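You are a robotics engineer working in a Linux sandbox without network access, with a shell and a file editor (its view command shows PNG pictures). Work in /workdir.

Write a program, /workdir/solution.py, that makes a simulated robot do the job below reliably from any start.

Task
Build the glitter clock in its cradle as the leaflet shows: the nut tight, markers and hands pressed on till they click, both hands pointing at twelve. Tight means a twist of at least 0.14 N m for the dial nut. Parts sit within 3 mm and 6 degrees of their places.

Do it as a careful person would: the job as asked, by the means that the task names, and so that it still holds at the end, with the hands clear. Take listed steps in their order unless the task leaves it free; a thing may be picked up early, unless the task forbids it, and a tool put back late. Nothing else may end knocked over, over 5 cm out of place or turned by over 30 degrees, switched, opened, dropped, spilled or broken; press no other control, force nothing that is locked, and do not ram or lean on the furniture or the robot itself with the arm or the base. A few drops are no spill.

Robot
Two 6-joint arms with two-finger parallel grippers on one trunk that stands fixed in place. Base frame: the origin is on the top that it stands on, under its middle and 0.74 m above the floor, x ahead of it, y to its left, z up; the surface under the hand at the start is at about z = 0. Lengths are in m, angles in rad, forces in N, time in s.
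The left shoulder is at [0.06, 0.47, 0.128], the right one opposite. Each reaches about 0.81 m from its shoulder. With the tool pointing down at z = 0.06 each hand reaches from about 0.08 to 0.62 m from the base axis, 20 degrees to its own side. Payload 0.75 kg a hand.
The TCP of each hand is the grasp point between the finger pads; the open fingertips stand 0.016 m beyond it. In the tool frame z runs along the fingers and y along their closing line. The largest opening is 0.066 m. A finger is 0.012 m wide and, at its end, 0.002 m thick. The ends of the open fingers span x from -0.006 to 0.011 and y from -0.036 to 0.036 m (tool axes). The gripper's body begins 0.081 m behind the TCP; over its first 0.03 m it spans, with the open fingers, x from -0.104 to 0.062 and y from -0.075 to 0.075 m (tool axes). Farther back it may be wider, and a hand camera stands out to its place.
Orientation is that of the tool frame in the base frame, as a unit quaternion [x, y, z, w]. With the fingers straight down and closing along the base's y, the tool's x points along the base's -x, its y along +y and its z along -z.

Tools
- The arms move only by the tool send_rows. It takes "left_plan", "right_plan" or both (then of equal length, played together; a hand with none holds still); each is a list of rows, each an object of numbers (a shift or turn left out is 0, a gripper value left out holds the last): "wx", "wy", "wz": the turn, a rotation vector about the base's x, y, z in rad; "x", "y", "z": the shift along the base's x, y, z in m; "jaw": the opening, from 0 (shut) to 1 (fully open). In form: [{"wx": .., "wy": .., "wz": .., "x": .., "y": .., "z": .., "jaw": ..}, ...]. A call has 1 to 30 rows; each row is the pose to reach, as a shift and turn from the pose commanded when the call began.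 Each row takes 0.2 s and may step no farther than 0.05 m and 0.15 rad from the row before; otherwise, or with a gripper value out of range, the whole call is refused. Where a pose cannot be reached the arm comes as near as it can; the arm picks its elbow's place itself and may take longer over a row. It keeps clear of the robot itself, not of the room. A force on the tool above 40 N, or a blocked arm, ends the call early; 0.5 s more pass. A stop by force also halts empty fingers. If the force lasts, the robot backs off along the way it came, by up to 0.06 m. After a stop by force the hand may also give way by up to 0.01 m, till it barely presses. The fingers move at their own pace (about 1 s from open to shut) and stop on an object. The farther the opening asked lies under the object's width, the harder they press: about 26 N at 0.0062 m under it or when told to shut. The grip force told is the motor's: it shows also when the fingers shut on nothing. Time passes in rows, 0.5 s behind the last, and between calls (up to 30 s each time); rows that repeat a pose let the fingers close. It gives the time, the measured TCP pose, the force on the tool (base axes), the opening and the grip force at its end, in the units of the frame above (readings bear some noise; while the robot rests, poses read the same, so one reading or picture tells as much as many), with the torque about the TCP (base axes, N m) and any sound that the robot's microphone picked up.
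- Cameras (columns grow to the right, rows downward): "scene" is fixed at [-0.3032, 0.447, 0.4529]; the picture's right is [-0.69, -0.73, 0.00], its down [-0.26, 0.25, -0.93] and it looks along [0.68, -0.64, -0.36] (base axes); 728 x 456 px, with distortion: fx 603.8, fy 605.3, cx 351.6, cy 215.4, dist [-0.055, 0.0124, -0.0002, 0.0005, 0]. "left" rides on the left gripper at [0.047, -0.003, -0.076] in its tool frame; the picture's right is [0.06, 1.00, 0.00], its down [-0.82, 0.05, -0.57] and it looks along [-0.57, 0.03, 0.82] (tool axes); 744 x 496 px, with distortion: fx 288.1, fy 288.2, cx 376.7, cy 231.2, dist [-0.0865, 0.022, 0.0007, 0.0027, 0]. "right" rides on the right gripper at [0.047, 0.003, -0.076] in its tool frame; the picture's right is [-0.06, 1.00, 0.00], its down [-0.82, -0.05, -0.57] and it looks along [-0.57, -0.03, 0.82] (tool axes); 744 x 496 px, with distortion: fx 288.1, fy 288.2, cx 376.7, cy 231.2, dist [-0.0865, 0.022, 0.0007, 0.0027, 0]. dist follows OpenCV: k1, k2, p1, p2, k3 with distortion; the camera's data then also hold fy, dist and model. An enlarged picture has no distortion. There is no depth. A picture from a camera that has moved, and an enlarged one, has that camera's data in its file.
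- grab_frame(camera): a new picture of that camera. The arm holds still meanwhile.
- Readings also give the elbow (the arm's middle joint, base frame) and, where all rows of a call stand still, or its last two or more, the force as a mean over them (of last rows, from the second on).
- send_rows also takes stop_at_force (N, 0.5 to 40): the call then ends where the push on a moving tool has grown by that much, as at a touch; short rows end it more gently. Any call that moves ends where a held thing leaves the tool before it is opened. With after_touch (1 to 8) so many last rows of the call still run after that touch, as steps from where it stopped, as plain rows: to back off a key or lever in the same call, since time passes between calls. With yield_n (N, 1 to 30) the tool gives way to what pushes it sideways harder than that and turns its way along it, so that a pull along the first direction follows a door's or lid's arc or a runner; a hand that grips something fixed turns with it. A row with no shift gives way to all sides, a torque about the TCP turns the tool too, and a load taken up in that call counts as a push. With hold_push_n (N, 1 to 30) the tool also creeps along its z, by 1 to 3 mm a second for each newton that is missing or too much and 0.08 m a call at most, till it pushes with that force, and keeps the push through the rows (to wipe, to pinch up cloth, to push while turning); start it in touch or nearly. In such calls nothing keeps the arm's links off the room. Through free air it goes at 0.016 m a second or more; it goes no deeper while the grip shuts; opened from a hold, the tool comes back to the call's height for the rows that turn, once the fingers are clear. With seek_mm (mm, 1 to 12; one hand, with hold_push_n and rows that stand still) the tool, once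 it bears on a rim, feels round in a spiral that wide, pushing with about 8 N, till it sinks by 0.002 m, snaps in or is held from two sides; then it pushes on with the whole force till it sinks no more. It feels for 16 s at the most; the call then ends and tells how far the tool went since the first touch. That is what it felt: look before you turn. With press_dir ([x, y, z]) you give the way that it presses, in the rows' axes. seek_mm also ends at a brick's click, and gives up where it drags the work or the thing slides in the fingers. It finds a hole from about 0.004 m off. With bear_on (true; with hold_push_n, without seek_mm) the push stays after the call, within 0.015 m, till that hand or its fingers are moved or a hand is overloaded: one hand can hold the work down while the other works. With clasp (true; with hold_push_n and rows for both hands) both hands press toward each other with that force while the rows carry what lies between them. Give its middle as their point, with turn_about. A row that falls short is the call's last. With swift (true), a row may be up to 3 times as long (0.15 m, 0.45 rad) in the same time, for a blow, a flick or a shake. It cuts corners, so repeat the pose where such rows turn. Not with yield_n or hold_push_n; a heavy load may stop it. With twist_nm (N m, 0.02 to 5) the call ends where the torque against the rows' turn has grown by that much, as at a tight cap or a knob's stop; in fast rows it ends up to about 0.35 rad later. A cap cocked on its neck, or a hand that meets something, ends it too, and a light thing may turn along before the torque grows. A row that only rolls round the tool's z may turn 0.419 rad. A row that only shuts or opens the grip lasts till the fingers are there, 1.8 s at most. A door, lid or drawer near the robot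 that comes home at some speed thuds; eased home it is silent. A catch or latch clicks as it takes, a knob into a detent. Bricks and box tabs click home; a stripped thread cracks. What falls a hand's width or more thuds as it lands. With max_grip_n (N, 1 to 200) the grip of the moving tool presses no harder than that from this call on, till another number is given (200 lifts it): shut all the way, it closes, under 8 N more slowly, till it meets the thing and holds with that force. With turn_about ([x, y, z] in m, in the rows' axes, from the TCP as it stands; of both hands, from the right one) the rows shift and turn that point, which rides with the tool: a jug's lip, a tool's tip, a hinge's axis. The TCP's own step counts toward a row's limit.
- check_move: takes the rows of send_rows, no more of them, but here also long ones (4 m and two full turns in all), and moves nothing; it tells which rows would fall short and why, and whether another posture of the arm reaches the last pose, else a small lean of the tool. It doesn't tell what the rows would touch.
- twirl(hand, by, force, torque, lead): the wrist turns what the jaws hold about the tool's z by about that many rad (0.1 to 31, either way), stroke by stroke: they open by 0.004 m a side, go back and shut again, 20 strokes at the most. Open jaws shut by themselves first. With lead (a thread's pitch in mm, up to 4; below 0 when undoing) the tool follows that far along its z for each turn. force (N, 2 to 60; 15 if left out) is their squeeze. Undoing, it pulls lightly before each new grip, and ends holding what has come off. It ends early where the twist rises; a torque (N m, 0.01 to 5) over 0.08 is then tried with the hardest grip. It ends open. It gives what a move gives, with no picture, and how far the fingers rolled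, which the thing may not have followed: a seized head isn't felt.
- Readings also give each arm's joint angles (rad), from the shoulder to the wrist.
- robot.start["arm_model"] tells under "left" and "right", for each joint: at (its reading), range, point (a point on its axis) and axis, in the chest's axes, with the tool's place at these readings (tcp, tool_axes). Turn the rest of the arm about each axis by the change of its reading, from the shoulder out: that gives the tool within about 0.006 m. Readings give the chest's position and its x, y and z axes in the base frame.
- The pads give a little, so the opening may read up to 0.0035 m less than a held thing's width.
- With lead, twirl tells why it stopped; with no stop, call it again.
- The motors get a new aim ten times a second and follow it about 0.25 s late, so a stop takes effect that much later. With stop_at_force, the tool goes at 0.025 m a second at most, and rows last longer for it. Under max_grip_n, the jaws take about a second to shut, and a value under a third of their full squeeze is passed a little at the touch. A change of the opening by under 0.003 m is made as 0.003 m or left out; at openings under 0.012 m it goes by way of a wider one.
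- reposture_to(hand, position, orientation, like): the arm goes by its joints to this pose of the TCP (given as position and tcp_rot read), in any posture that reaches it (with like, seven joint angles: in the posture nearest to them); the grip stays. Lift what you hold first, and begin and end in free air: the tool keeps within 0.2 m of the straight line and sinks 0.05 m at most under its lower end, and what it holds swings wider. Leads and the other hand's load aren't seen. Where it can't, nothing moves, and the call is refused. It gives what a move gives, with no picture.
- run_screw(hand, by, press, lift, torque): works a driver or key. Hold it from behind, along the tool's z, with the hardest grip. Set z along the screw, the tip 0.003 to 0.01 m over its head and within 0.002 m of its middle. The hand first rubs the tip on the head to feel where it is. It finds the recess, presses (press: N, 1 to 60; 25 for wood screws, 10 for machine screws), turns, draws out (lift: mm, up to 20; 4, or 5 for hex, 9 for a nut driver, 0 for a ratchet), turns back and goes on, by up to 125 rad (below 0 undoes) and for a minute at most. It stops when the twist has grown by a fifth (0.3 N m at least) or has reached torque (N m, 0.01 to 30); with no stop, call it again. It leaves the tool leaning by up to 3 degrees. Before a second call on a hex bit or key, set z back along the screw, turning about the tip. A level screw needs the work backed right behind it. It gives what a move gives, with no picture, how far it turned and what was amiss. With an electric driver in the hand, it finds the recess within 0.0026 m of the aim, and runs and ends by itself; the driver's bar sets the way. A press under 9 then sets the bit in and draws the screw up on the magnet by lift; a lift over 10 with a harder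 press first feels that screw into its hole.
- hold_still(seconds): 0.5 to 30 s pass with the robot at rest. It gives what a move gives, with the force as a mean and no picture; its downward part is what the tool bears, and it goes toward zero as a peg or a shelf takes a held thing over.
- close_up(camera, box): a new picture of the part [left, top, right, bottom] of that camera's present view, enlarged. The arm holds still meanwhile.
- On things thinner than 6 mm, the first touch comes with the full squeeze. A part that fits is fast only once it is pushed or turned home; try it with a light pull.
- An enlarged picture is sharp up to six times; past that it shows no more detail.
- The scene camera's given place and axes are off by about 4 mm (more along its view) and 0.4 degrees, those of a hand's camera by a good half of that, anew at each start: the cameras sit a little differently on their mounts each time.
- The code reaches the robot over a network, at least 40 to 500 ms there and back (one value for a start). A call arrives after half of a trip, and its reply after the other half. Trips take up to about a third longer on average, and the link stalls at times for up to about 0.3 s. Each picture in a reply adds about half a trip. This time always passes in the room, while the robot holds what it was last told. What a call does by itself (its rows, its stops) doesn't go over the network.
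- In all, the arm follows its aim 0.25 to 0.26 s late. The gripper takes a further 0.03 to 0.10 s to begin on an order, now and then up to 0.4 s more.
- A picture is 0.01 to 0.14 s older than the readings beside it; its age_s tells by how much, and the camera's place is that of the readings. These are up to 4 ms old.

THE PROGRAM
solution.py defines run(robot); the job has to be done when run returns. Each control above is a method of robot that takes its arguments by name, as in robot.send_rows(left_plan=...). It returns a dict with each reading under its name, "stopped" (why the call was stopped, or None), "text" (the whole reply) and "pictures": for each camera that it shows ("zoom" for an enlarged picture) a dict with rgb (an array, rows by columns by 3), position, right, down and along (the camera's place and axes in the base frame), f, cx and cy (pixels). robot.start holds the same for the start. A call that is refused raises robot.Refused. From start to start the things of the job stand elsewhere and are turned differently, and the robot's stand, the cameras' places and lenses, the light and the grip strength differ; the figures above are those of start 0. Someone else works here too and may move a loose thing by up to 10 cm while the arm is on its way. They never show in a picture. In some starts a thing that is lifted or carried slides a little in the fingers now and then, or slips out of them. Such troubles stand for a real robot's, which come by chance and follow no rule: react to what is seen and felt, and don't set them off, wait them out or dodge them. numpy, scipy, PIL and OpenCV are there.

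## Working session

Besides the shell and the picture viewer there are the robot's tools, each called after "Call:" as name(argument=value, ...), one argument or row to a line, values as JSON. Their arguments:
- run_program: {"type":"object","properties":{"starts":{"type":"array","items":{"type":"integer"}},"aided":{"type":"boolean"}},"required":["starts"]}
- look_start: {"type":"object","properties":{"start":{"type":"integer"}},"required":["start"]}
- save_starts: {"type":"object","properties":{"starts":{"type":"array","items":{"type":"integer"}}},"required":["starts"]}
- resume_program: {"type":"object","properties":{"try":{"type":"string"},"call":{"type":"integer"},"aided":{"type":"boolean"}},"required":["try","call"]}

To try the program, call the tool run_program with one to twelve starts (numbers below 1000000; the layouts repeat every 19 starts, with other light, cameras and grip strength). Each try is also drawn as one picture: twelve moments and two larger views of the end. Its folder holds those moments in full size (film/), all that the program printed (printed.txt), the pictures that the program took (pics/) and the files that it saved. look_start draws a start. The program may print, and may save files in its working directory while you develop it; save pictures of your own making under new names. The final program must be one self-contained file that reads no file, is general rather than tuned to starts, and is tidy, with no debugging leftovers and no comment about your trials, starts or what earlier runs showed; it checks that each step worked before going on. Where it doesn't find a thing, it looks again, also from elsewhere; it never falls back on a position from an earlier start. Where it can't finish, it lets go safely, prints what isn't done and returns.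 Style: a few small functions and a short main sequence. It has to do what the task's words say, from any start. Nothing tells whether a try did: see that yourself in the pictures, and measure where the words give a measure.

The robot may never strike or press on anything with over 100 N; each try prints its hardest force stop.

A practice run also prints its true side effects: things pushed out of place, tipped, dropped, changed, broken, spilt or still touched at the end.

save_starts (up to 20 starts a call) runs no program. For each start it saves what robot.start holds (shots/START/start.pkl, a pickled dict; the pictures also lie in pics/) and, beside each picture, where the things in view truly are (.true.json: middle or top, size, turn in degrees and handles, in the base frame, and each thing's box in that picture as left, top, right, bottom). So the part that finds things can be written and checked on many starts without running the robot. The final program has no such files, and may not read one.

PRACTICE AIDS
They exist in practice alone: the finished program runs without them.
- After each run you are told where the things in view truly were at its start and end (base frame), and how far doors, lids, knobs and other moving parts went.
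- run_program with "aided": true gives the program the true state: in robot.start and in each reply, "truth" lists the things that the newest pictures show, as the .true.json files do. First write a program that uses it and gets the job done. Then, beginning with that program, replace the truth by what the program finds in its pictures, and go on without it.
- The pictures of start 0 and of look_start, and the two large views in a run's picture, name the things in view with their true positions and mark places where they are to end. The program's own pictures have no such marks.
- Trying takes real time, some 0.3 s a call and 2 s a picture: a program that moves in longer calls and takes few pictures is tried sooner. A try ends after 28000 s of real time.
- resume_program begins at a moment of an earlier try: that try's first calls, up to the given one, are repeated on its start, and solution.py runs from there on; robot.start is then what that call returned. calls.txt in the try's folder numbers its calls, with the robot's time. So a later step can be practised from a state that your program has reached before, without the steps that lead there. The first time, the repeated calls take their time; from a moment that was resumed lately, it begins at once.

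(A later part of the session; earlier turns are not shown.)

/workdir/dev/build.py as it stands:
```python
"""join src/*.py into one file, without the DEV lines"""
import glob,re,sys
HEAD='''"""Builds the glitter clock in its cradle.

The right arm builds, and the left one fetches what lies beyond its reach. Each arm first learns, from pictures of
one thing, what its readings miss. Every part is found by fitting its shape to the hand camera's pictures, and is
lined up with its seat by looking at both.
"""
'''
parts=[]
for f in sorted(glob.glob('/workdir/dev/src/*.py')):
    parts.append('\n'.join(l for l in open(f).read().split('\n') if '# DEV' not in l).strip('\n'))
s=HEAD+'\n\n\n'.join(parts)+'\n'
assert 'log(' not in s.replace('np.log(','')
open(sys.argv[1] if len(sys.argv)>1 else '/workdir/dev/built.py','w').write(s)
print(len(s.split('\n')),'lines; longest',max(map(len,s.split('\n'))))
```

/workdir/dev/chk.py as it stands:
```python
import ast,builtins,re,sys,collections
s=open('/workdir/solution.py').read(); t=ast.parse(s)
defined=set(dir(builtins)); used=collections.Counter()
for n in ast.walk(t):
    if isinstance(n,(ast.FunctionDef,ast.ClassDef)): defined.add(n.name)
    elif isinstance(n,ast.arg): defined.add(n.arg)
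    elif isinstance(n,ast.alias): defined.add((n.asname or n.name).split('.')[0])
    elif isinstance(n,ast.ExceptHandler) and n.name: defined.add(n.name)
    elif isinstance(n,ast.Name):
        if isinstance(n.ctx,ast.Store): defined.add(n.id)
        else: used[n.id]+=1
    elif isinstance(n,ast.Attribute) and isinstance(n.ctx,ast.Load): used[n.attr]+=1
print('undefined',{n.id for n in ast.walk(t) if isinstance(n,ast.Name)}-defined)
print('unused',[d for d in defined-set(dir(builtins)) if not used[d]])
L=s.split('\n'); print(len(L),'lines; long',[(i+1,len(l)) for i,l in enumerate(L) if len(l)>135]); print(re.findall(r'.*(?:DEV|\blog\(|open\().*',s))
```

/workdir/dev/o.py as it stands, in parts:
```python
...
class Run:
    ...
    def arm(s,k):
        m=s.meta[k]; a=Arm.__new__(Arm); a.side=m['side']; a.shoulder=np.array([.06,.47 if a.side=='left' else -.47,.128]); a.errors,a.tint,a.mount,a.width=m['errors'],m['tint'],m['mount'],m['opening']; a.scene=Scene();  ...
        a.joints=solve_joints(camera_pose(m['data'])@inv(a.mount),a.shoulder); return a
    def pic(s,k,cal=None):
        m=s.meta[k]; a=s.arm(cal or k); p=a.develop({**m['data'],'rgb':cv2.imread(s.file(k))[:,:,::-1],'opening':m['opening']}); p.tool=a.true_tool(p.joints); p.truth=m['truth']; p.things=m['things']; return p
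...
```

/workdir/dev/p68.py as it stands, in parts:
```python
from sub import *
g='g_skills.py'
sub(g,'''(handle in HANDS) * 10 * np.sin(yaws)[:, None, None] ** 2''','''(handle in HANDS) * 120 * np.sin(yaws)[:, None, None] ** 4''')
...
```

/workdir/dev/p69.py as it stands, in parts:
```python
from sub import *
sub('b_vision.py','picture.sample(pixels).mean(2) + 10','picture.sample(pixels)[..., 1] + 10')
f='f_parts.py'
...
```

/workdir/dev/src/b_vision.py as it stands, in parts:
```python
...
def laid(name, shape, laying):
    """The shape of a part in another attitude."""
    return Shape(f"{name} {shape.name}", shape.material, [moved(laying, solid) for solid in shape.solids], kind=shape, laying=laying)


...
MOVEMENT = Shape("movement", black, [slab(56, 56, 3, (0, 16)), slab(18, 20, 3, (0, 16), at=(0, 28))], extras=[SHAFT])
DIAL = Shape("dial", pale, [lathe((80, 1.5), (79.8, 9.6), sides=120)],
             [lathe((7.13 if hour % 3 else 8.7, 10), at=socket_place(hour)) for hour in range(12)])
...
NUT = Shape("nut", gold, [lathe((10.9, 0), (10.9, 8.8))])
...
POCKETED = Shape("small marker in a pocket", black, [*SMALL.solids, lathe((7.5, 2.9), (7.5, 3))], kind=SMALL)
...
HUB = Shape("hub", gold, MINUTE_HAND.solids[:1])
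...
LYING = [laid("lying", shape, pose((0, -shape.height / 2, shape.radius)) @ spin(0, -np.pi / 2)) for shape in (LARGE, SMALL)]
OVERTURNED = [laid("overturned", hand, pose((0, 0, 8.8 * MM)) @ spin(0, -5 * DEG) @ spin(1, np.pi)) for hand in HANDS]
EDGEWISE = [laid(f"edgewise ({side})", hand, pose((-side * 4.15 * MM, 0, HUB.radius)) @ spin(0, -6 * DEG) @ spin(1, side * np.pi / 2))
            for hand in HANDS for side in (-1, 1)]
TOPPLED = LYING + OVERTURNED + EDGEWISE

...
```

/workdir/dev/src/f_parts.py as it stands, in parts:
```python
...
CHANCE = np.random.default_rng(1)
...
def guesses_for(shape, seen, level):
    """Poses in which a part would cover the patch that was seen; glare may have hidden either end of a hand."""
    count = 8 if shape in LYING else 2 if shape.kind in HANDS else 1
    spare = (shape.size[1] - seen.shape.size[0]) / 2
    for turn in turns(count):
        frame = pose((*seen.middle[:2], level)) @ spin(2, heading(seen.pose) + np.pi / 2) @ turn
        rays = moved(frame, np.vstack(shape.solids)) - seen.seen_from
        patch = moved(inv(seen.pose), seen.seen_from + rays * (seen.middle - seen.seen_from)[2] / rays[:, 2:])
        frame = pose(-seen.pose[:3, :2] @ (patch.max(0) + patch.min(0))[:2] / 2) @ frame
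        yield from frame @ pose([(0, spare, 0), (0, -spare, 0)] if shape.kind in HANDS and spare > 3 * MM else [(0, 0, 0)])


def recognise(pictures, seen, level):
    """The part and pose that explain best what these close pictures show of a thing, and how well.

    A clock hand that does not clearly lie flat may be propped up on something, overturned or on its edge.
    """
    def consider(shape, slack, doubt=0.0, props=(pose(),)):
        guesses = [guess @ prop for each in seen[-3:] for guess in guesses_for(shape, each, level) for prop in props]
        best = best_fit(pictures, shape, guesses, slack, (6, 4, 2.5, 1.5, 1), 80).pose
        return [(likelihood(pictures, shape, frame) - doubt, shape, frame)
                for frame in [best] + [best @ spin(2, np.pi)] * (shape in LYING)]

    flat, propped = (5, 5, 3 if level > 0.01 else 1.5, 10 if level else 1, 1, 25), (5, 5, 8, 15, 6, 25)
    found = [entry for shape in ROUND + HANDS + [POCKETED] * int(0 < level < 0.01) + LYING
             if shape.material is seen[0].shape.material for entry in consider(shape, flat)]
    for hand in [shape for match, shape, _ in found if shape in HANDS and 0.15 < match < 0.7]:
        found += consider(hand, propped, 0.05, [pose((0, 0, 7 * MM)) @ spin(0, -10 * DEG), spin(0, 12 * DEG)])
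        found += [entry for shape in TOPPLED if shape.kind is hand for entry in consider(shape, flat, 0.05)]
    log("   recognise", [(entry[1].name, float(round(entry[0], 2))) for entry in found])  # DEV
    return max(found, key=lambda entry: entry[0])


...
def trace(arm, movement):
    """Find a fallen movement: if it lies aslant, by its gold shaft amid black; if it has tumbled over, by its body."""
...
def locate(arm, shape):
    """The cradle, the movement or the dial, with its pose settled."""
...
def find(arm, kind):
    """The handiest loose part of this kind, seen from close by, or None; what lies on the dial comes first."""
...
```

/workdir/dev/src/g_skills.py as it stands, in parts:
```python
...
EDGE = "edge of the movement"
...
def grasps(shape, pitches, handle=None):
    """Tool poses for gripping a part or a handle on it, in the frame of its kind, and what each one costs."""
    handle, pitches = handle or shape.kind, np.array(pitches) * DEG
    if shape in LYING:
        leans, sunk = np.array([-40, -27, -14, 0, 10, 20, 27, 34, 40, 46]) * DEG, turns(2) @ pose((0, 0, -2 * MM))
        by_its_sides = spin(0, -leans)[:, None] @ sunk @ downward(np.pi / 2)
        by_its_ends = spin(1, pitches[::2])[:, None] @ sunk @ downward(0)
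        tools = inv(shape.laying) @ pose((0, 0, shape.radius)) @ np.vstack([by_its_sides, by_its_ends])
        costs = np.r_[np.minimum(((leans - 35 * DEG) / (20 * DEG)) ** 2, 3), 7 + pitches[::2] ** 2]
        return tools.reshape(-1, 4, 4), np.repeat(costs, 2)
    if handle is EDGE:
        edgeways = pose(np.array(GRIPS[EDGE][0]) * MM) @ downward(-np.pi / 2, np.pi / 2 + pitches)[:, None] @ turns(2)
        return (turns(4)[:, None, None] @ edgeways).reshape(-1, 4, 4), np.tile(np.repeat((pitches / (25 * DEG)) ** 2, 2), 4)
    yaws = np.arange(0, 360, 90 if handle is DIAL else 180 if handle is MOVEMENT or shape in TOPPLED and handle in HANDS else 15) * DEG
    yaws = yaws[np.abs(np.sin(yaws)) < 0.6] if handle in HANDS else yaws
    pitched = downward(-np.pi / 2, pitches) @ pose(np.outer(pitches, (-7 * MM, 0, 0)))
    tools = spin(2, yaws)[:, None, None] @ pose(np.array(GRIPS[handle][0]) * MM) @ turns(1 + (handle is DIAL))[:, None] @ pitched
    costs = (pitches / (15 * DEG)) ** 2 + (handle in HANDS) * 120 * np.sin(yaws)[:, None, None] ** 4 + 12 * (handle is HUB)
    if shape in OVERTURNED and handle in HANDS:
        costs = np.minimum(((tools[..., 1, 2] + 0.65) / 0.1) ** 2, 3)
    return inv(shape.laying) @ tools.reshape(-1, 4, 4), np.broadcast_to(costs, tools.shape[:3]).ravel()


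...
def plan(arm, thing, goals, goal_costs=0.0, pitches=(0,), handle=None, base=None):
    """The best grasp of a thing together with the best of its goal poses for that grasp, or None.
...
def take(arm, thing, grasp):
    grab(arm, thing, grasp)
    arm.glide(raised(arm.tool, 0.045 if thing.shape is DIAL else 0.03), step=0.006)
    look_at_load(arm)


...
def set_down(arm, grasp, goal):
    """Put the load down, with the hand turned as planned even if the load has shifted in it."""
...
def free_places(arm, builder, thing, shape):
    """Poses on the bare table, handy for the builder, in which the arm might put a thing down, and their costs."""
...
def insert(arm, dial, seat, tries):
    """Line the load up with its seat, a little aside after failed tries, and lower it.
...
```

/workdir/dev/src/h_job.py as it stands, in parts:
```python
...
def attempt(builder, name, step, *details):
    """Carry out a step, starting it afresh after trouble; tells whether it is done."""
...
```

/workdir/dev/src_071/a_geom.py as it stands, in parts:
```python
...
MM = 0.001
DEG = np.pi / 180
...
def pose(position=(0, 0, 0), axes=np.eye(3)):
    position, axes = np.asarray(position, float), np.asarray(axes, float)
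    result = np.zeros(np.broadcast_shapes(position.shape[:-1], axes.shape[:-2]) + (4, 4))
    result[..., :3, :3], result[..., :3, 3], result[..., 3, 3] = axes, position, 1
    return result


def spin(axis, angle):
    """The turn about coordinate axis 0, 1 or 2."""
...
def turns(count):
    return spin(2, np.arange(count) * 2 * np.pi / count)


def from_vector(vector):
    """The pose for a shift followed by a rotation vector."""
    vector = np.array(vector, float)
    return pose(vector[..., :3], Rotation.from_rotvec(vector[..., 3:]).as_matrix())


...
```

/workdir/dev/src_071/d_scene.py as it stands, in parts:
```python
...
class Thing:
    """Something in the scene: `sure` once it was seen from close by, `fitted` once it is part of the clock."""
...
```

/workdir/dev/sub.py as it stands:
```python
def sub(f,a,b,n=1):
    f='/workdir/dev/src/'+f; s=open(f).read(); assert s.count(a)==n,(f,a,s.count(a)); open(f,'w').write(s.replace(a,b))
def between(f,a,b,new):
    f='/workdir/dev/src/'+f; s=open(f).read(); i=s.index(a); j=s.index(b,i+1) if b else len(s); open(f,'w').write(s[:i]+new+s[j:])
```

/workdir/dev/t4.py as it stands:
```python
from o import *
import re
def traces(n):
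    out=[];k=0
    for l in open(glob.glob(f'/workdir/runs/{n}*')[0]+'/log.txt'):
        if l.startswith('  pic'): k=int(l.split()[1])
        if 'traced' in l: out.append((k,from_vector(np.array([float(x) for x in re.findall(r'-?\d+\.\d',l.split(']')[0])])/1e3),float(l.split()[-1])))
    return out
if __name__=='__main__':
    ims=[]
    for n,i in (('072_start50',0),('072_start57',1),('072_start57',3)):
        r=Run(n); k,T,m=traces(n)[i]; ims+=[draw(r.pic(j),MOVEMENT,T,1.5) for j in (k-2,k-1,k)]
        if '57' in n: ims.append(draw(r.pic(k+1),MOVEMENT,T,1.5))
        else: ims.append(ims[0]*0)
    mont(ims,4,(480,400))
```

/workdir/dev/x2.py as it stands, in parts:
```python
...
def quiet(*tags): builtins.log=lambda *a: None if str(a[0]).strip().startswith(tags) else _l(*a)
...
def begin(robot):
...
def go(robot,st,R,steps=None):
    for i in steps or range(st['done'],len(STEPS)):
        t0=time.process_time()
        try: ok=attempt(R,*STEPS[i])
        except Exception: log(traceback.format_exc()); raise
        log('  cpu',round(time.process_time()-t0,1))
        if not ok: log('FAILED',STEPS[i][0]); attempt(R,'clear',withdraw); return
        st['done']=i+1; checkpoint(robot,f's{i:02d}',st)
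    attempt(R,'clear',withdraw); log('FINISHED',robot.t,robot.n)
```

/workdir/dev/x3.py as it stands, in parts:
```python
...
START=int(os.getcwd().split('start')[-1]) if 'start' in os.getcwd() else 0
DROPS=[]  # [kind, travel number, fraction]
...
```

View /tmp/m1.png

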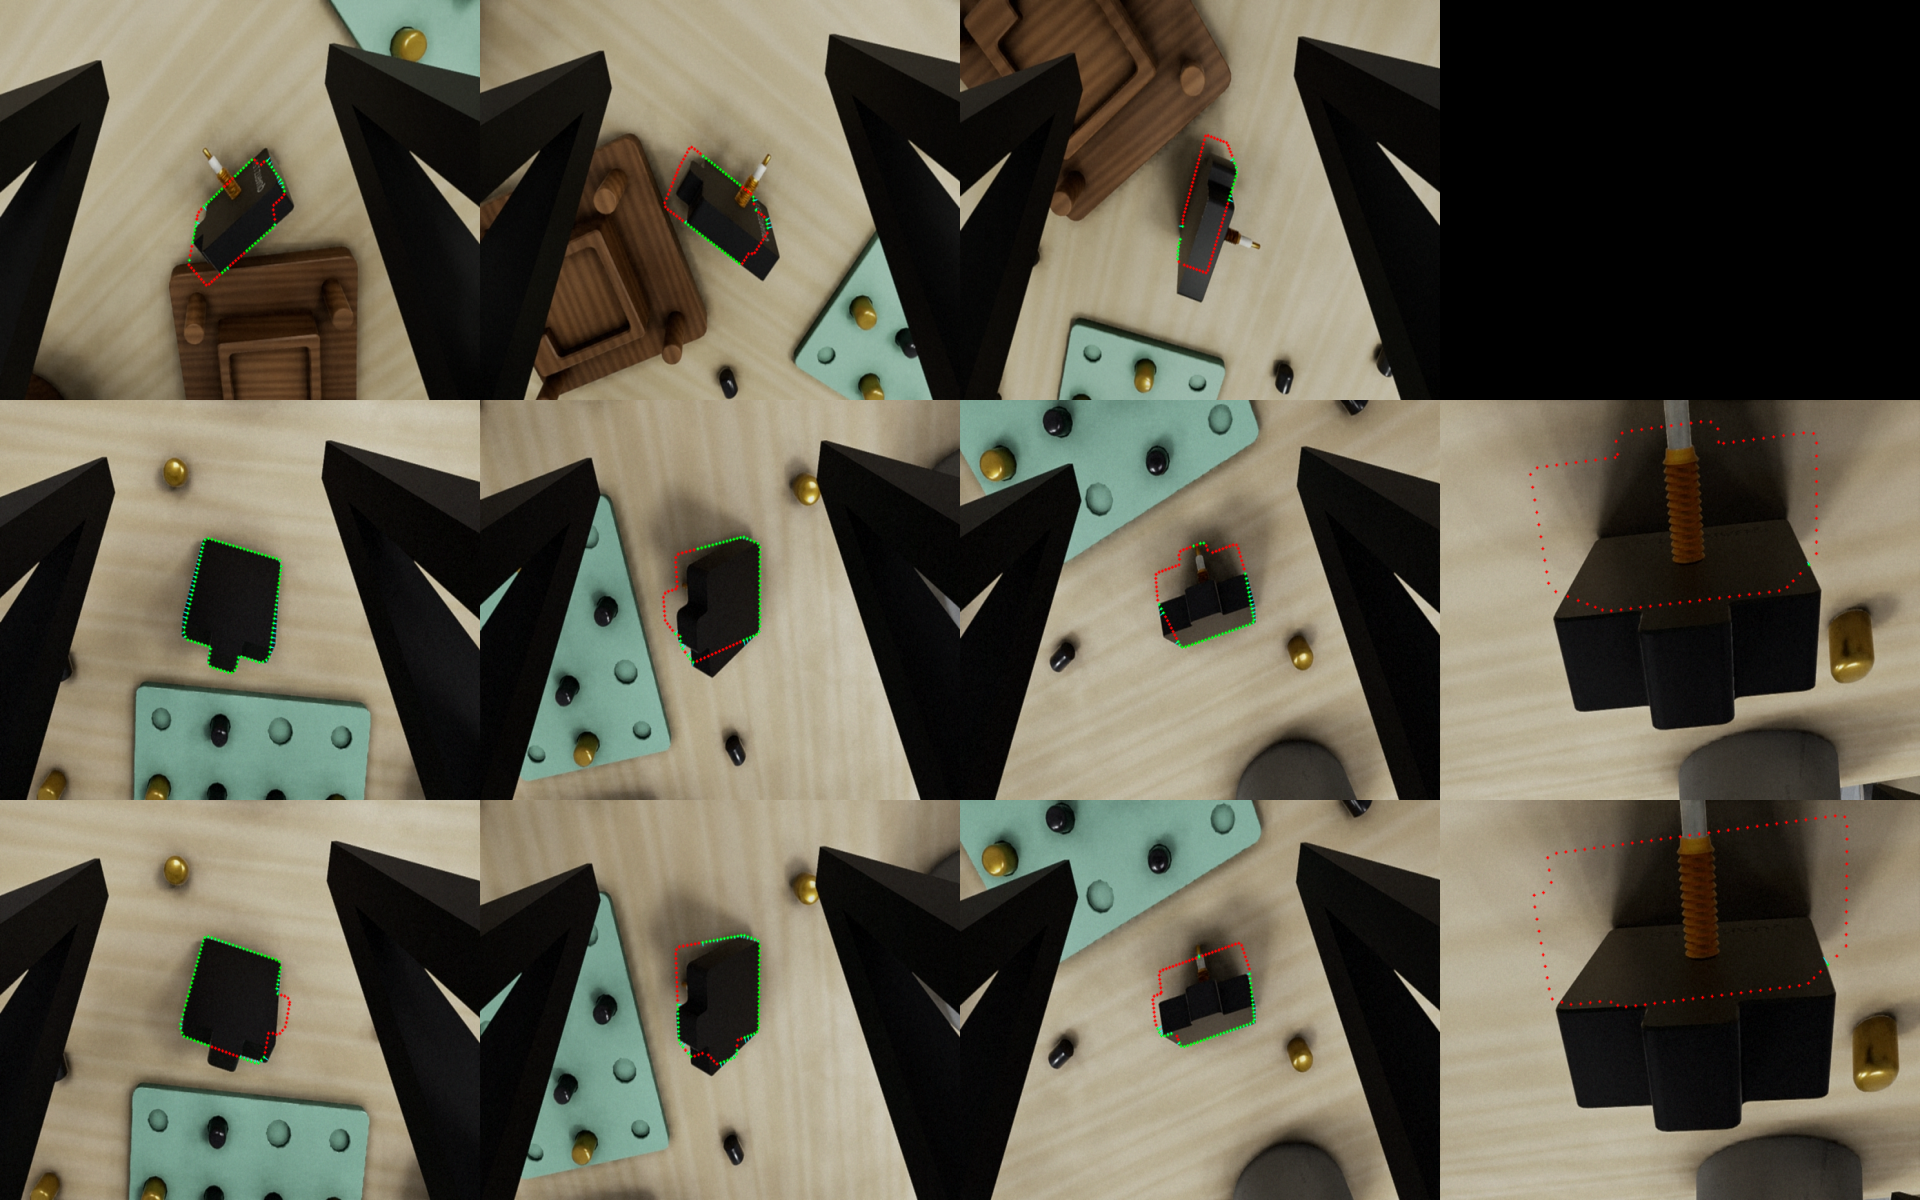

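```bash
cd /workdir/dev; python3 - <<'EOF'
from sub import *
between('f_parts.py','    shaft, body = pose(spots','    log("  traced"','''    shaft, body = spots.reshape(-1, 3)[votes.reshape(-1, 2).argmax(0)]
    aslant = pose(shaft) @ np.array([pose(), *(turns(6) @ spin(0, 20 * DEG))])[:, None] @ turns(16) @ pose((0, 0, -0.02))
    attitudes = turns(16)[:, None, None] @ spin(0, np.array([90, 133]) * DEG)[:, None] @ turns(4) @ pose((0, 0, -0.008))
    guesses = np.vstack([aslant.reshape(-1, 4, 4), (pose((*body[:2], 0.028)) @ attitudes).reshape(-1, 4, 4)])
    for keep, shift, reaches in ((24, 8, (14, 10, 6, 3)), (8, 8, (14, 10, 6, 3)), (4, 3, (8, 5, 3, 2)), (1, 3, (5, 3, 2, 1.5))):
        fits = sorted((Fit(pictures, MOVEMENT, guess, (shift, shift, shift, 12, 12, 15), reaches, 100) for guess in guesses),
                      key=lambda fit: -fit.match)
        guesses = [fit.pose for fit in fits[:keep]]
''')
EOF
cat > t5.py <<'EOF'
from t4 import *
import f_parts,time
from multiprocessing import Pool
def one(a):
    n,k,T,m0=a; cv2.setNumThreads(1); builtins.log=lambda *a:None
    r=Run(n); R=r.arm(k); th=r.meta[k]['things']; m=Thing(MOVEMENT,[p for nme,p in th if nme=='movement'][0]); R.scene.things=[m,Thing(CRADLE,[p for nme,p in th if nme=='cradle'][0])]
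    Q=[k-2,k-1,k]; R.picture=lambda *a,**kk: r.pic(Q.pop(0)); f_parts.look_at=lambda *a:None; got=[]; builtins.log=lambda *a:got.append(a)
    t=time.time(); trace(R,m); tr=[(t['centre'],t.get('tilt')) for j in (k,k-1,k-2) for t in r.meta[j]['truth'] if 'movement' in t['name']][:1]
    P=from_vector(got[-1][1]/1e3)
    return f'{n} {k} was {m0} now {got[-1][2]} tilt {np.arccos(P[2,2])/DEG:.0f} {np.round(P[:3,3]*1e3)} truth {tr} {time.time()-t:.0f}s'
if __name__=='__main__':
    A=[(os.path.basename(d),*t) for pat in sys.argv[1:] for d in sorted(glob.glob(f'/workdir/runs/{pat}*')) if os.path.exists(d+'/log.txt') for t in traces(os.path.basename(d))[:4]]
    with Pool(4) as p:
        for o in p.imap(one,A): print(o)
EOF
time python3 t5.py 072 070_start54 070_start57 066 067 065 064
```

```text
072_start44 41 was 0.55 now 0.56 tilt 129 [ 396. -147.   32.] truth [([0.379, -0.134, 0.016], 129)] 15s
072_start46 41 was 0.63 now 0.63 tilt 137 [ 121. -117.   36.] truth [([0.114, -0.121, 0.016], 137)] 16s
072_start50 39 was 0.2 now 0.58 tilt 90 [ 310. -290.   29.] truth [([0.281, -0.288, 0.028], 90)] 15s
072_start50 69 was 0.14 now 0.59 tilt 90 [ 310. -290.   29.] truth [([0.281, -0.288, 0.028], 90)] 15s
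072_start50 80 was 0.18 now 0.58 tilt 90 [ 310. -290.   28.] truth [([0.281, -0.288, 0.028], 90)] 16s
072_start50 91 was 0.19 now 0.59 tilt 90 [ 310. -289.   28.] truth [([0.281, -0.288, 0.028], 90)] 16s
072_start51 39 was 0.37 now 0.37 tilt 0 [ 264. -183.   36.] truth [([0.265, -0.183, 0.06], 0)] 16s
072_start52 42 was 0.54 now 0.54 tilt 92 [ 175. -140.   28.] truth [([0.15, -0.127, 0.028], 91)] 15s
072_start53 41 was 0.39 now 0.54 tilt 129 [152. -57.  32.] truth [([0.186, -0.061, 0.02], 129)] 16s
072_start54 41 was 0.56 now 0.56 tilt 129 [152. -60.  34.] truth [([0.169, -0.049, 0.016], 129)] 16s
072_start57 41 was 0.23 now 0.61 tilt 129 [174.  -4.  31.] truth [([0.192, -0.009, 0.02], 129)] 16s
072_start57 71 was 0.29 now 0.61 tilt 129 [174.  -4.  31.] truth [([0.192, -0.009, 0.02], 129)] 17s
072_start57 83 was 0.2 now 0.62 tilt 129 [174.  -4.  31.] truth [([0.192, -0.009, 0.02], 129)] 15s
072_start57 94 was 0.25 now 0.61 tilt 129 [174.  -4.  31.] truth [([0.192, -0.009, 0.02], 129)] 15s
070_start54 66 was 0.66 now 0.66 tilt 0 [ 216. -158.    1.] truth [([0.219, -0.159, 0.024], 0)] 15s
070_start57 39 was 0.58 now 0.58 tilt 1 [ 275. -165.   -0.] truth [([0.268, -0.171, 0.024], 0)] 14s
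real	1m3.191s
user	2m3.006s
sys	0m0.494s
```

```bash
cd /workdir/dev; python3 - <<'EOF'
from sub import *
sub('b_vision.py','''EDGEWISE = [laid(f"edgewise ({side})", hand, pose((-side * 4.15 * MM, 0, HUB.radius)) @ spin(0, -6 * DEG) @ spin(1, side * np.pi / 2))
            for hand in HANDS for side in (-1, 1)]
''','''ON_RIM = laid("edgewise", NUT, pose((-NUT.height / 2, 0, NUT.radius)) @ spin(1, np.pi / 2))
EDGEWISE = [laid(f"edgewise ({side})", hand, pose((-side * 4.15 * MM, 0, HUB.radius)) @ spin(0, -6 * DEG) @ spin(1, side * np.pi / 2))
            for hand in HANDS for side in (-1, 1)] + [ON_RIM]
''')
sub('f_parts.py','''    count = 8 if shape in LYING else''','''    count = 8 if shape in (*LYING, ON_RIM) else''')
sub('f_parts.py','''[POCKETED] * int(0 < level < 0.01) + LYING
''','''[POCKETED] * int(0 < level < 0.01) + LYING + [ON_RIM]
''')
sub('g_skills.py','''    yaws = np.arange(0, 360, 90 if handle is DIAL else 180 if handle is MOVEMENT or shape in TOPPLED and handle in HANDS else 15) * DEG
''','''    two_sided = handle is MOVEMENT or shape in TOPPLED and handle is not HUB
    yaws = np.arange(0, 360, 90 if handle is DIAL else 180 if two_sided else 15) * DEG
''')
EOF
cat > /workdir/solution.py <<'EOF'
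import sys; sys.path.insert(0,'/workdir/dev')
from x3 import *
cv2.setNumThreads(1); LIMIT[:]=700,900; quiet('settle','adjust','view')
def tumble(R,tilt):
    m=locate(R,MOVEMENT); goals,costs=free_places(R,R,m,MOVEMENT); goals=goals[goals[:,2,2]>.99]
    G=(pose((0,0,.046))@goals[:,None]@spin(0,tilt*DEG)@turns(4)).reshape(-1,4,4)
    mv=plan(R,m,G,CHANCE.random(len(G))*3,(-60,-50,-40,40,50,60),EDGE)
    if mv: take(R,m,mv.grasp); set_down(R,mv.grasp,mv.goal); m.askew=False; T(R.robot,('ment',))
    log('SPOILED',bool(mv))
def rim(R):
    m=find(R,NUT); goals,costs=free_places(R,R,m,NUT)
    G=(pose((0,0,.0115))@goals[:,None]@spin(0,np.pi/2)@turns(8)).reshape(-1,4,4)
    mv=plan(R,m,G,np.repeat(costs,8),(-45,-40,40,45))
    if mv: take(R,m,mv.grasp); set_down(R,mv.grasp,mv.goal); T(R.robot,(' nut',))
    log('SPOILED',bool(mv))
def run(robot):
    robot,st,R,L=begin(robot)
    DROPS[:]={50:[[MOVEMENT,1,.6],[NUT,1,.5]],57:[[NUT,1,.7]]}.get(START,[])
    attempt(R,*STEPS[0])
    if START==57: tumble(R,115)
    for i in (1,2,3):
        if i==3 and START not in (50,57): rim(R)
        if not attempt(R,*STEPS[i]): log('FAILED'); return
    log('FINISHED',robot.t,robot.n)
EOF
```

```text
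(no output)
```

Call:
run_program(
  starts=[50,57,53,54],
  aided=true,
)

```text
start 50: the program ran to its end; ended at 561 s after 248 calls; force stops 0; side effects: none; picture: runs/073_start50/film.png
truly, at the start (base frame, m): clock cradle middle [0.396, -0.348, 0.021], turned -127.0 degrees; clock movement middle [0.22, -0.295, 0.024], turned 81.0 degrees; glitter clock dial middle [0.296, -0.554, 0.05], turned -103.0 degrees; dial nut middle [0.467, -0.178, 0.005], turned 59.0 degrees; small hour marker middle [0.081, -0.098, 0.007], turned 46.0 degrees; small hour marker middle [0.308, -0.066, 0.012], turned -90.0 degrees; large hour marker middle [0.308, -0.021, 0.012], turned -90.0 degrees; small hour marker middle [0.353, -0.066, 0.012], turned -90.0 degrees; small hour marker middle [0.194, -0.181, 0.007], turned -83.0 degrees; large hour marker middle [0.308, -0.156, 0.012], turned -90.0 degrees; small hour marker middle [0.118, -0.218, 0.007], turned 91.0 degrees; small hour marker middle [0.308, -0.111, 0.012], turned -90.0 degrees; large hour marker middle [0.353, -0.111, 0.012], turned -90.0 degrees; small hour marker middle [0.353, -0.021, 0.012], turned -90.0 degrees; small hour marker middle [0.414, -0.213, 0.007], turned -129.0 degrees; large hour marker middle [0.263, -0.066, 0.012], turned -90.0 degrees
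truly, at the end (base frame, m): clock cradle middle [0.395, -0.347, 0.021], turned -127.0 degrees; clock movement middle [0.399, -0.35, 0.053], turned -127.0 degrees; glitter clock dial middle [0.395, -0.347, 0.047], turned -127.0 degrees; dial nut middle [0.395, -0.347, 0.061], turned -65.0 degrees; small hour marker middle [0.081, -0.098, 0.007], turned 46.0 degrees; small hour marker middle [0.308, -0.066, 0.012], turned -90.0 degrees; large hour marker middle [0.308, -0.021, 0.012], turned -90.0 degrees; small hour marker middle [0.353, -0.066, 0.012], turned -90.0 degrees; small hour marker middle [0.194, -0.181, 0.007], turned -83.0 degrees; large hour marker middle [0.308, -0.156, 0.012], turned -90.0 degrees; small hour marker middle [0.118, -0.218, 0.007], turned 91.0 degrees; small hour marker middle [0.308, -0.111, 0.012], turned -90.0 degrees; large hour marker middle [0.353, -0.111, 0.012], turned -90.0 degrees; small hour marker middle [0.353, -0.021, 0.012], turned -90.0 degrees; small hour marker middle [0.414, -0.213, 0.007], turned -129.0 degrees; large hour marker middle [0.263, -0.066, 0.012], turned -90.0 degrees
Trouble with the movement: the movement has slipped out of the fingers
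Trouble with putting on the nut: the nut has slipped out of the fingers

start 57: the program ran to its end; ended at 592 s after 288 calls; force stops 0; side effects: none; picture: runs/073_start57/film.png
truly, at the start (base frame, m): clock cradle middle [0.404, -0.241, 0.021], turned -178.0 degrees; clock movement middle [0.113, -0.256, 0.024], turned -76.0 degrees; glitter clock dial middle [0.408, -0.453, 0.05], turned -84.0 degrees; dial nut middle [0.437, -0.04, 0.005], turned -122.0 degrees; small hour marker middle [0.192, 0.111, 0.007], turned 105.0 degrees; small hour marker middle [0.308, 0.034, 0.012], turned -90.0 degrees; large hour marker middle [0.308, 0.079, 0.012], turned -90.0 degrees; small hour marker middle [0.353, 0.034, 0.012], turned -90.0 degrees; small hour marker middle [0.263, -0.011, 0.012], turned -90.0 degrees; large hour marker middle [0.308, -0.056, 0.012], turned -90.0 degrees; small hour marker middle [0.236, -0.134, 0.007], turned 20.0 degrees; small hour marker middle [0.308, -0.011, 0.012], turned -90.0 degrees; large hour marker middle [0.317, -0.142, 0.008], turned 90.0 degrees; small hour marker middle [0.482, 0.025, 0.007], turned -17.0 degrees; small hour marker middle [0.278, -0.198, 0.007], turned -131.0 degrees; large hour marker middle [0.113, -0.051, 0.008], turned 40.0 degrees
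truly, at the end (base frame, m): clock cradle middle [0.404, -0.242, 0.021], turned -178.0 degrees; clock movement middle [0.404, -0.247, 0.053], turned -178.0 degrees; glitter clock dial middle [0.404, -0.242, 0.047], turned -178.0 degrees; dial nut middle [0.404, -0.242, 0.061], turned 133.0 degrees; small hour marker middle [0.192, 0.111, 0.007], turned 105.0 degrees; small hour marker middle [0.308, 0.034, 0.012], turned -90.0 degrees; large hour marker middle [0.308, 0.079, 0.012], turned -90.0 degrees; small hour marker middle [0.353, 0.034, 0.012], turned -90.0 degrees; small hour marker middle [0.263, -0.011, 0.012], turned -90.0 degrees; large hour marker middle [0.308, -0.056, 0.012], turned -90.0 degrees; small hour marker middle [0.236, -0.134, 0.007], turned 20.0 degrees; small hour marker middle [0.308, -0.011, 0.012], turned -90.0 degrees; large hour marker middle [0.317, -0.142, 0.008], turned 90.0 degrees; small hour marker middle [0.482, 0.025, 0.007], turned -17.0 degrees; small hour marker middle [0.278, -0.198, 0.007], turned -131.0 degrees; large hour marker middle [0.113, -0.051, 0.008], turned 40.0 degrees
Trouble with the movement: the movement cannot be made out
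Trouble with putting on the nut: the nut has slipped out of the fingers

start 53: the program crashed; ended at 252 s after 131 calls; force stops 0; side effects: none; picture: runs/073_start53/film.png
truly, at the start (base frame, m): clock cradle middle [0.364, -0.244, 0.021], turned -17.0 degrees; clock movement middle [0.216, -0.194, 0.024], turned -63.0 degrees; glitter clock dial middle [0.329, -0.451, 0.05], turned -108.0 degrees; dial nut middle [0.488, -0.137, 0.005], turned 138.0 degrees; small hour marker middle [0.095, 0.109, 0.007], turned -140.0 degrees; small hour marker middle [0.327, 0.024, 0.015], turned -89.0 degrees; large hour marker middle [0.308, 0.079, 0.012], turned -90.0 degrees; small hour marker middle [0.391, 0.043, 0.007], turned 84.0 degrees; large hour marker middle [0.308, -0.056, 0.012], turned -90.0 degrees; small hour marker middle [0.209, -0.052, 0.007], turned -55.0 degrees; small hour marker middle [0.308, -0.011, 0.012], turned -90.0 degrees; large hour marker middle [0.428, -0.094, 0.008], turned -180.0 degrees; small hour marker middle [0.353, 0.079, 0.012], turned -90.0 degrees; small hour marker middle [0.363, -0.086, 0.007], turned 43.0 degrees; large hour marker middle [0.11, -0.005, 0.008], turned 117.0 degrees; hour hand middle [0.481, -0.054, 0.004], turned 134.0 degrees
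truly, at the end (base frame, m): clock cradle middle [0.362, -0.246, 0.021], turned -17.0 degrees; clock movement middle [0.363, -0.241, 0.053], turned -17.0 degrees; glitter clock dial middle [0.361, -0.246, 0.047], turned -17.0 degrees; dial nut middle [0.437, -0.159, 0.005], turned 140.0 degrees; small hour marker middle [0.095, 0.109, 0.007], turned -140.0 degrees; small hour marker middle [0.327, 0.024, 0.015], turned -89.0 degrees; large hour marker middle [0.308, 0.079, 0.012], turned -90.0 degrees; small hour marker middle [0.391, 0.043, 0.007], turned 84.0 degrees; large hour marker middle [0.308, -0.056, 0.012], turned -90.0 degrees; small hour marker middle [0.209, -0.052, 0.007], turned -55.0 degrees; small hour marker middle [0.308, -0.011, 0.012], turned -90.0 degrees; large hour marker middle [0.428, -0.094, 0.008], turned -180.0 degrees; small hour marker middle [0.353, 0.079, 0.012], turned -90.0 degrees; small hour marker middle [0.363, -0.086, 0.007], turned 43.0 degrees; large hour marker middle [0.11, -0.005, 0.008], turned 117.0 degrees; hour hand middle [0.481, -0.054, 0.004], turned 134.0 degrees
Traceback (most recent call last):
  File "solution.py", line 22, in run
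    if i==3 and START not in (50,57): rim(R)
                                      ~~~^^^
  File "solution.py", line 14, in rim
    if mv: take(R,m,mv.grasp); set_down(R,mv.grasp,mv.goal); T(R.robot,(' nut',))
           ~~~~^^^^^^^^^^^^^^
  File "/workdir/dev/src/g_skills.py", line 119, in take
    grab(arm, thing, grasp)
    ~~~~^^^^^^^^^^^^^^^^^^^
  File "/workdir/dev/src/g_skills.py", line 96, in grab
    raise Trouble(f"the {shape.name} is no longer where it was")
c_arm.Trouble: the nut is no longer where it was

start 54: the program ran to its end; ended at 439 s after 231 calls; force stops 0; side effects: none; picture: runs/073_start54/film.png
truly, at the start (base frame, m): clock cradle middle [0.325, -0.262, 0.021], turned -55.0 degrees; clock movement middle [0.175, -0.306, 0.024], turned -94.0 degrees; glitter clock dial middle [0.266, -0.469, 0.05], turned -107.0 degrees; dial nut middle [0.365, -0.014, 0.005], turned -66.0 degrees; small hour marker middle [0.213, 0.079, 0.012], turned -90.0 degrees; small hour marker middle [0.283, 0.04, 0.015], turned 113.0 degrees; large hour marker middle [0.258, 0.079, 0.012], turned -90.0 degrees; small hour marker middle [0.448, 0.062, 0.007], turned -133.0 degrees; small hour marker middle [0.319, -0.122, 0.007], turned -125.0 degrees; large hour marker middle [0.14, -0.217, 0.008], turned -11.0 degrees; small hour marker middle [0.166, -0.182, 0.007], turned 165.0 degrees; small hour marker middle [0.258, -0.011, 0.012], turned -90.0 degrees; large hour marker middle [0.303, -0.011, 0.012], turned -90.0 degrees; small hour marker middle [0.303, 0.079, 0.012], turned -90.0 degrees; small hour marker middle [0.303, -0.056, 0.012], turned -90.0 degrees; large hour marker middle [0.116, 0.047, 0.008], turned 117.0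 degrees
truly, at the end (base frame, m): clock cradle middle [0.323, -0.262, 0.021], turned -55.0 degrees; clock movement middle [0.327, -0.259, 0.053], turned -55.0 degrees; glitter clock dial middle [0.323, -0.262, 0.047], turned -55.0 degrees; dial nut middle [0.323, -0.262, 0.061], turned -170.0 degrees; small hour marker middle [0.213, 0.079, 0.012], turned -90.0 degrees; small hour marker middle [0.283, 0.04, 0.015], turned 113.0 degrees; large hour marker middle [0.258, 0.079, 0.012], turned -90.0 degrees; small hour marker middle [0.448, 0.062, 0.007], turned -133.0 degrees; small hour marker middle [0.319, -0.122, 0.007], turned -125.0 degrees; large hour marker middle [0.14, -0.217, 0.008], turned -11.0 degrees; small hour marker middle [0.166, -0.182, 0.007], turned 165.0 degrees; small hour marker middle [0.258, -0.011, 0.012], turned -90.0 degrees; large hour marker middle [0.303, -0.011, 0.012], turned -90.0 degrees; small hour marker middle [0.303, 0.079, 0.012], turned -90.0 degrees; small hour marker middle [0.303, -0.056, 0.012], turned -90.0 degrees; large hour marker middle [0.116, 0.047, 0.008], turned 117.0 degrees
Trouble with putting on the nut: the edgewise nut is no longer where it was
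```

```bash
cd /workdir/dev; for s in 50 57 53 54; do echo == $s; grep -E "TROUBLE|traced|SPOIL|TRUTH|hover|gripped|plan|lower|examined|recognise|CRAMP|FINI|FAIL|STEP|DROP" /workdir/runs/073_start$s/log.txt | cut -c1-190 | tail -34; done
```

```text
== 50
  traced [328.5 -304.1   8.9 -373.2 142.4 2512.9] 0.53
  plan movement right 0.7 0.0
  plan movement left inf inf
   hover [ -0.2   0.5  -0.2   4.0   5.6   3.4] 0.57
   gripped 0.0063 [ -0.2  -0.0  -0.0  -1.2   1.9  -2.3]
   lower [  1.7  -0.5   0.2   6.8  -2.5  -1.4] [  2.7   3.6   2.5]
  plan movement right 1.7 0.3
   hover [  0.6  -0.0  -0.4   0.4  -0.3   1.7] 0.64
   gripped 0.0548 [ -1.1   1.3   1.1  -2.5   2.8  -0.6]
STEP the dial 0 t 327.7 call 138
  plan dial right 0.1 0.0
   hover [  0.2  -0.2  -0.7  -5.2  -1.4   0.3] 0.96
   gripped 0.0078 [  1.3  -0.5   0.3  -1.0  -7.5   8.7]
   lower [ -1.6  -0.6   0.8   1.1  -3.4   2.8] [  4.4   1.5  -3.3]
STEP putting on the nut 0 t 395.9 call 171
   recognise [('nut', 0.56), ('large marker', 0.27), ('minute hand', 0.11), ('lying large marker', 0.26), ('lying large marker', 0.25), ('edgewise nut', 0.22)]
  examined nut [473.2 -185.0   4.5] -99 0.56
  plan nut right 2.6 2.5
   hover [ -0.0  -0.2  -0.1   0.2  -0.3   0.8] 0.57
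   gripped 0.0207 [ -0.9  -0.8  -0.7  -0.1   1.9  -4.8]
INDUCED DROP nut [440.7 -284.7  79.5]
TROUBLE putting on the nut the nut has slipped out of the fingers
STEP putting on the nut 1 t 466.4 call 207
   recognise [('nut', 0.24), ('large marker', 0.69), ('minute hand', 0.2), ('lying large marker', 0.4), ('lying large marker', 0.4), ('edgewise nut', 0.21), ('minute hand', 0.25), ('overturn
  examined large marker [314.8 -161.3  12.6] -96 0.69
   recognise [('nut', 0.53), ('large marker', 0.19), ('minute hand', 0.14), ('lying large marker', 0.2), ('lying large marker', 0.2), ('edgewise nut', 0.2)]
  examined nut [446.4 -268.4   4.7] -119 0.53
  plan nut right 3.7 3.4
  CRAMPED 0.3 [16, 4, 0, 0, 0, 0]
   hover [ -0.1  -0.0  -0.1   0.4  -0.0  -5.2] 0.52
   gripped 0.0209 [ -0.3   0.7   1.4   2.3   2.5   0.8]
  CRAMPED 0.3 [17, 5, 0, 0, 0, 1]
   lower [  0.3  -0.4   0.0  -0.0  -1.1  -2.2] [  2.4   0.7  -2.5]
FINISHED 560.4 248
== 57
  traced [181.7  -1.4  31.0 1846.0 1437.8 688.8] 0.6
  plan movement right 8.6 0.0
  plan movement left 11.9 0.0
   hover [  0.1  -0.2  -0.4   2.7   4.7   3.2] 0.67
   gripped 0.0547 [ -0.2   0.9  -0.6  -3.6  -4.1   0.3]
   lower [ -0.3   0.2   0.3  -2.2   5.2   6.6] [ -3.9  -4.3  -3.6]
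  plan movement right 1.1 0.0
   hover [  0.0  -0.2   0.0  -1.2  -2.0   0.3] 0.67
   gripped 0.0547 [ -0.1  -0.5   2.1   4.1  -0.6   3.1]
STEP the dial 0 t 329.5 call 149
  plan dial right 0.1 0.0
   hover [  0.3   0.3  -0.7  -2.6  -4.8  -0.2] 0.95
   gripped 0.0076 [  0.2   0.9  -0.1   1.0  -0.3  -2.0]
   lower [  0.5  -0.6   0.2  -0.8  -3.9  -2.1] [  0.4   2.4  -3.0]
STEP putting on the nut 0 t 414.4 call 193
   recognise [('nut', 0.23), ('large marker', 0.7), ('minute hand', 0.18), ('lying large marker', 0.36), ('lying large marker', 0.37), ('edgewise nut', 0.21), ('minute hand', 0.23), ('overtu
  examined large marker [322.0 -140.4   7.9] -156 0.7
   recognise [('nut', 0.24), ('large marker', 0.73), ('minute hand', 0.24), ('lying large marker', 0.45), ('lying large marker', 0.45), ('edgewise nut', 0.21), ('minute hand', 0.26), ('overt
  examined large marker [117.3 -49.4   7.4] -128 0.73
   recognise [('nut', 0.6), ('large marker', 0.27), ('minute hand', 0.11), ('lying large marker', 0.28), ('lying large marker', 0.25), ('edgewise nut', 0.22)]
  examined nut [442.1 -38.5   4.4] 99 0.6
  plan nut right 2.7 2.6
   hover [ -0.2  -0.4  -0.1   0.2   0.1   4.0] 0.49
   gripped 0.0205 [  0.8   1.5   2.9   1.9   3.4   0.7]
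INDUCED DROP nut [429.2 -205.0  96.8]
TROUBLE putting on the nut the nut has slipped out of the fingers
STEP putting on the nut 1 t 502.5 call 243
   recognise [('nut', 0.55), ('large marker', 0.27), ('minute hand', 0.1), ('lying large marker', 0.27), ('lying large marker', 0.27), ('edgewise nut', 0.25)]
  examined nut [440.5 -171.4  56.6] 136 0.55
  plan nut right 1.7 1.6
   hover [ -0.2  -0.1  -0.1   0.3  -0.2   0.1] 0.54
   gripped 0.0209 [  0.4   0.7  -1.8   1.6  -5.7   2.8]
   lower [  0.2   0.0   0.5   2.7  -4.4  -3.5] [  4.5   3.2   1.2]
FINISHED 592.0 288
== 53
STEP finding the parts 0 t 0.0 call 0
STEP the movement 0 t 60.8 call 38
  plan movement right 1.1 0.0
   hover [  0.3   0.2  -0.2   0.2   1.3   0.2] 0.73
   gripped 0.0551 [ -0.0  -1.2  -1.8  -4.4   2.7   4.3]
STEP the dial 0 t 148.4 call 81
  plan dial right 0.1 0.0
   hover [  0.5   0.2   0.1  -0.2   1.2  -0.6] 0.97
   gripped 0.0078 [  0.1  -0.2   1.0  -0.8  -0.6   2.9]
   lower [  0.1  -0.5   1.7   1.4  -3.2   2.9] [  0.0   1.2  -3.6]
   recognise [('nut', 0.65), ('large marker', 0.18), ('minute hand', 0.1), ('lying large marker', 0.25), ('lying large marker', 0.24), ('edgewise nut', 0.24)]
  examined nut [478.9 -120.6   5.6] -122 0.65
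  plan nut right 12.3 9.1
   hover [ -0.0  -0.0  -0.0  -0.0  -0.0  -0.0] 0.0
== 54
   recognise [('nut', 0.7), ('large marker', 0.18), ('minute hand', 0.1), ('lying large marker', 0.23), ('lying large marker', 0.2), ('edgewise nut', 0.24)]
  examined nut [367.1 -18.3   6.2] -92 0.7
  plan nut right 14.5 8.6
   hover [ -0.2  -0.4  -0.2   0.3  -1.7   2.0] 0.7
   gripped 0.0207 [ -0.0   0.6   0.0   5.0  -2.1   1.6]
   lower [  1.3  -0.4   2.8  -2.7  -7.2  -0.3] [ -2.3  -4.9  -0.3]
      TRUTH [('al nut', [0.356, -0.005, 0.011], 80.0, 90)]
SPOILED True
STEP putting on the nut 0 t 275.3 call 144
   recognise [('nut', 0.13), ('large marker', 0.11), ('minute hand', 0.09), ('lying large marker', 0.19), ('lying large marker', 0.15), ('edgewise nut', 0.45)]
  examined edgewise nut [359.2  -9.1  11.7] 170 0.45
  plan edgewise nut right 4.0 2.0
  plan edgewise nut right 14.6 2.0
  plan edgewise nut left 6.8 2.0
  plan edgewise nut left 17.9 2.0
   hover [ -1.1   0.5   0.2  -0.2  -0.5  -6.4] 0.74
   gripped 0.0085 [ -0.4  -0.2   2.6   0.0  -3.1   1.7]
   lower [  1.6   0.1  -1.2   0.0   0.5  -1.0] [ -4.3  -7.1  -0.4]
   recognise [('nut', 0.34), ('large marker', 0.18), ('minute hand', 0.07), ('lying large marker', 0.15), ('lying large marker', 0.14), ('edgewise nut', 0.36)]
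  examined edgewise nut [145.8 -60.1  10.7] 59 0.36
  plan edgewise nut right 4.0 3.0
  plan edgewise nut right 15.1 3.0
  plan edgewise nut left 8.4 2.7
  plan edgewise nut left 17.9 2.7
   hover [ -0.8   0.2  -0.0   0.1  -0.4  -7.1] 0.12
TROUBLE putting on the nut the edgewise nut is no longer where it was
STEP putting on the nut 1 t 363.7 call 191
   recognise [('nut', 0.69), ('large marker', 0.23), ('minute hand', 0.11), ('lying large marker', 0.26), ('lying large marker', 0.25), ('edgewise nut', 0.27)]
  examined nut [147.3 -56.7   6.0] -115 0.69
  plan nut right 1.4 1.3
   hover [  1.0  -0.3   0.0   0.3   0.2  -4.9] 0.69
   gripped 0.0207 [  1.2  -0.2   0.2  -0.3  -3.1  -0.3]
   lower [  0.6  -0.3   0.5   3.2  -0.4   2.7] [ -1.2  -1.6  -2.6]
FINISHED 438.8 231
```

```bash
cd /workdir/dev; python3 build.py /workdir/solution.py; python3 chk.py | head -4; cp /workdir/solution.py cand_074.py; cp -r src src_074
```

```text
1937 lines; longest 134
undefined set()
unused ['run', '__init__', '_']
1937 lines; long []
['        logs = np.log(((self.rgb if rgb is None else rgb) + 3) / (self.white + 3).astype(np.float32))', '    grey = np.log(picture.sample(pixels)[..., 1] + 10)', '    chroma = np.log(rgb[:, ::2] / rgb[:, 1:2])', '    light = np.log(picture.sample(picture.project(moved(frame, MM * np.dstack([x, y, 35 + 0 * x]))))[..., 0] + 10)', '        votes = votes + np.log(0.02 + cv2.remap(layers, pixels.astype(np.float32), None, cv2.INTER_LINEAR))']
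```

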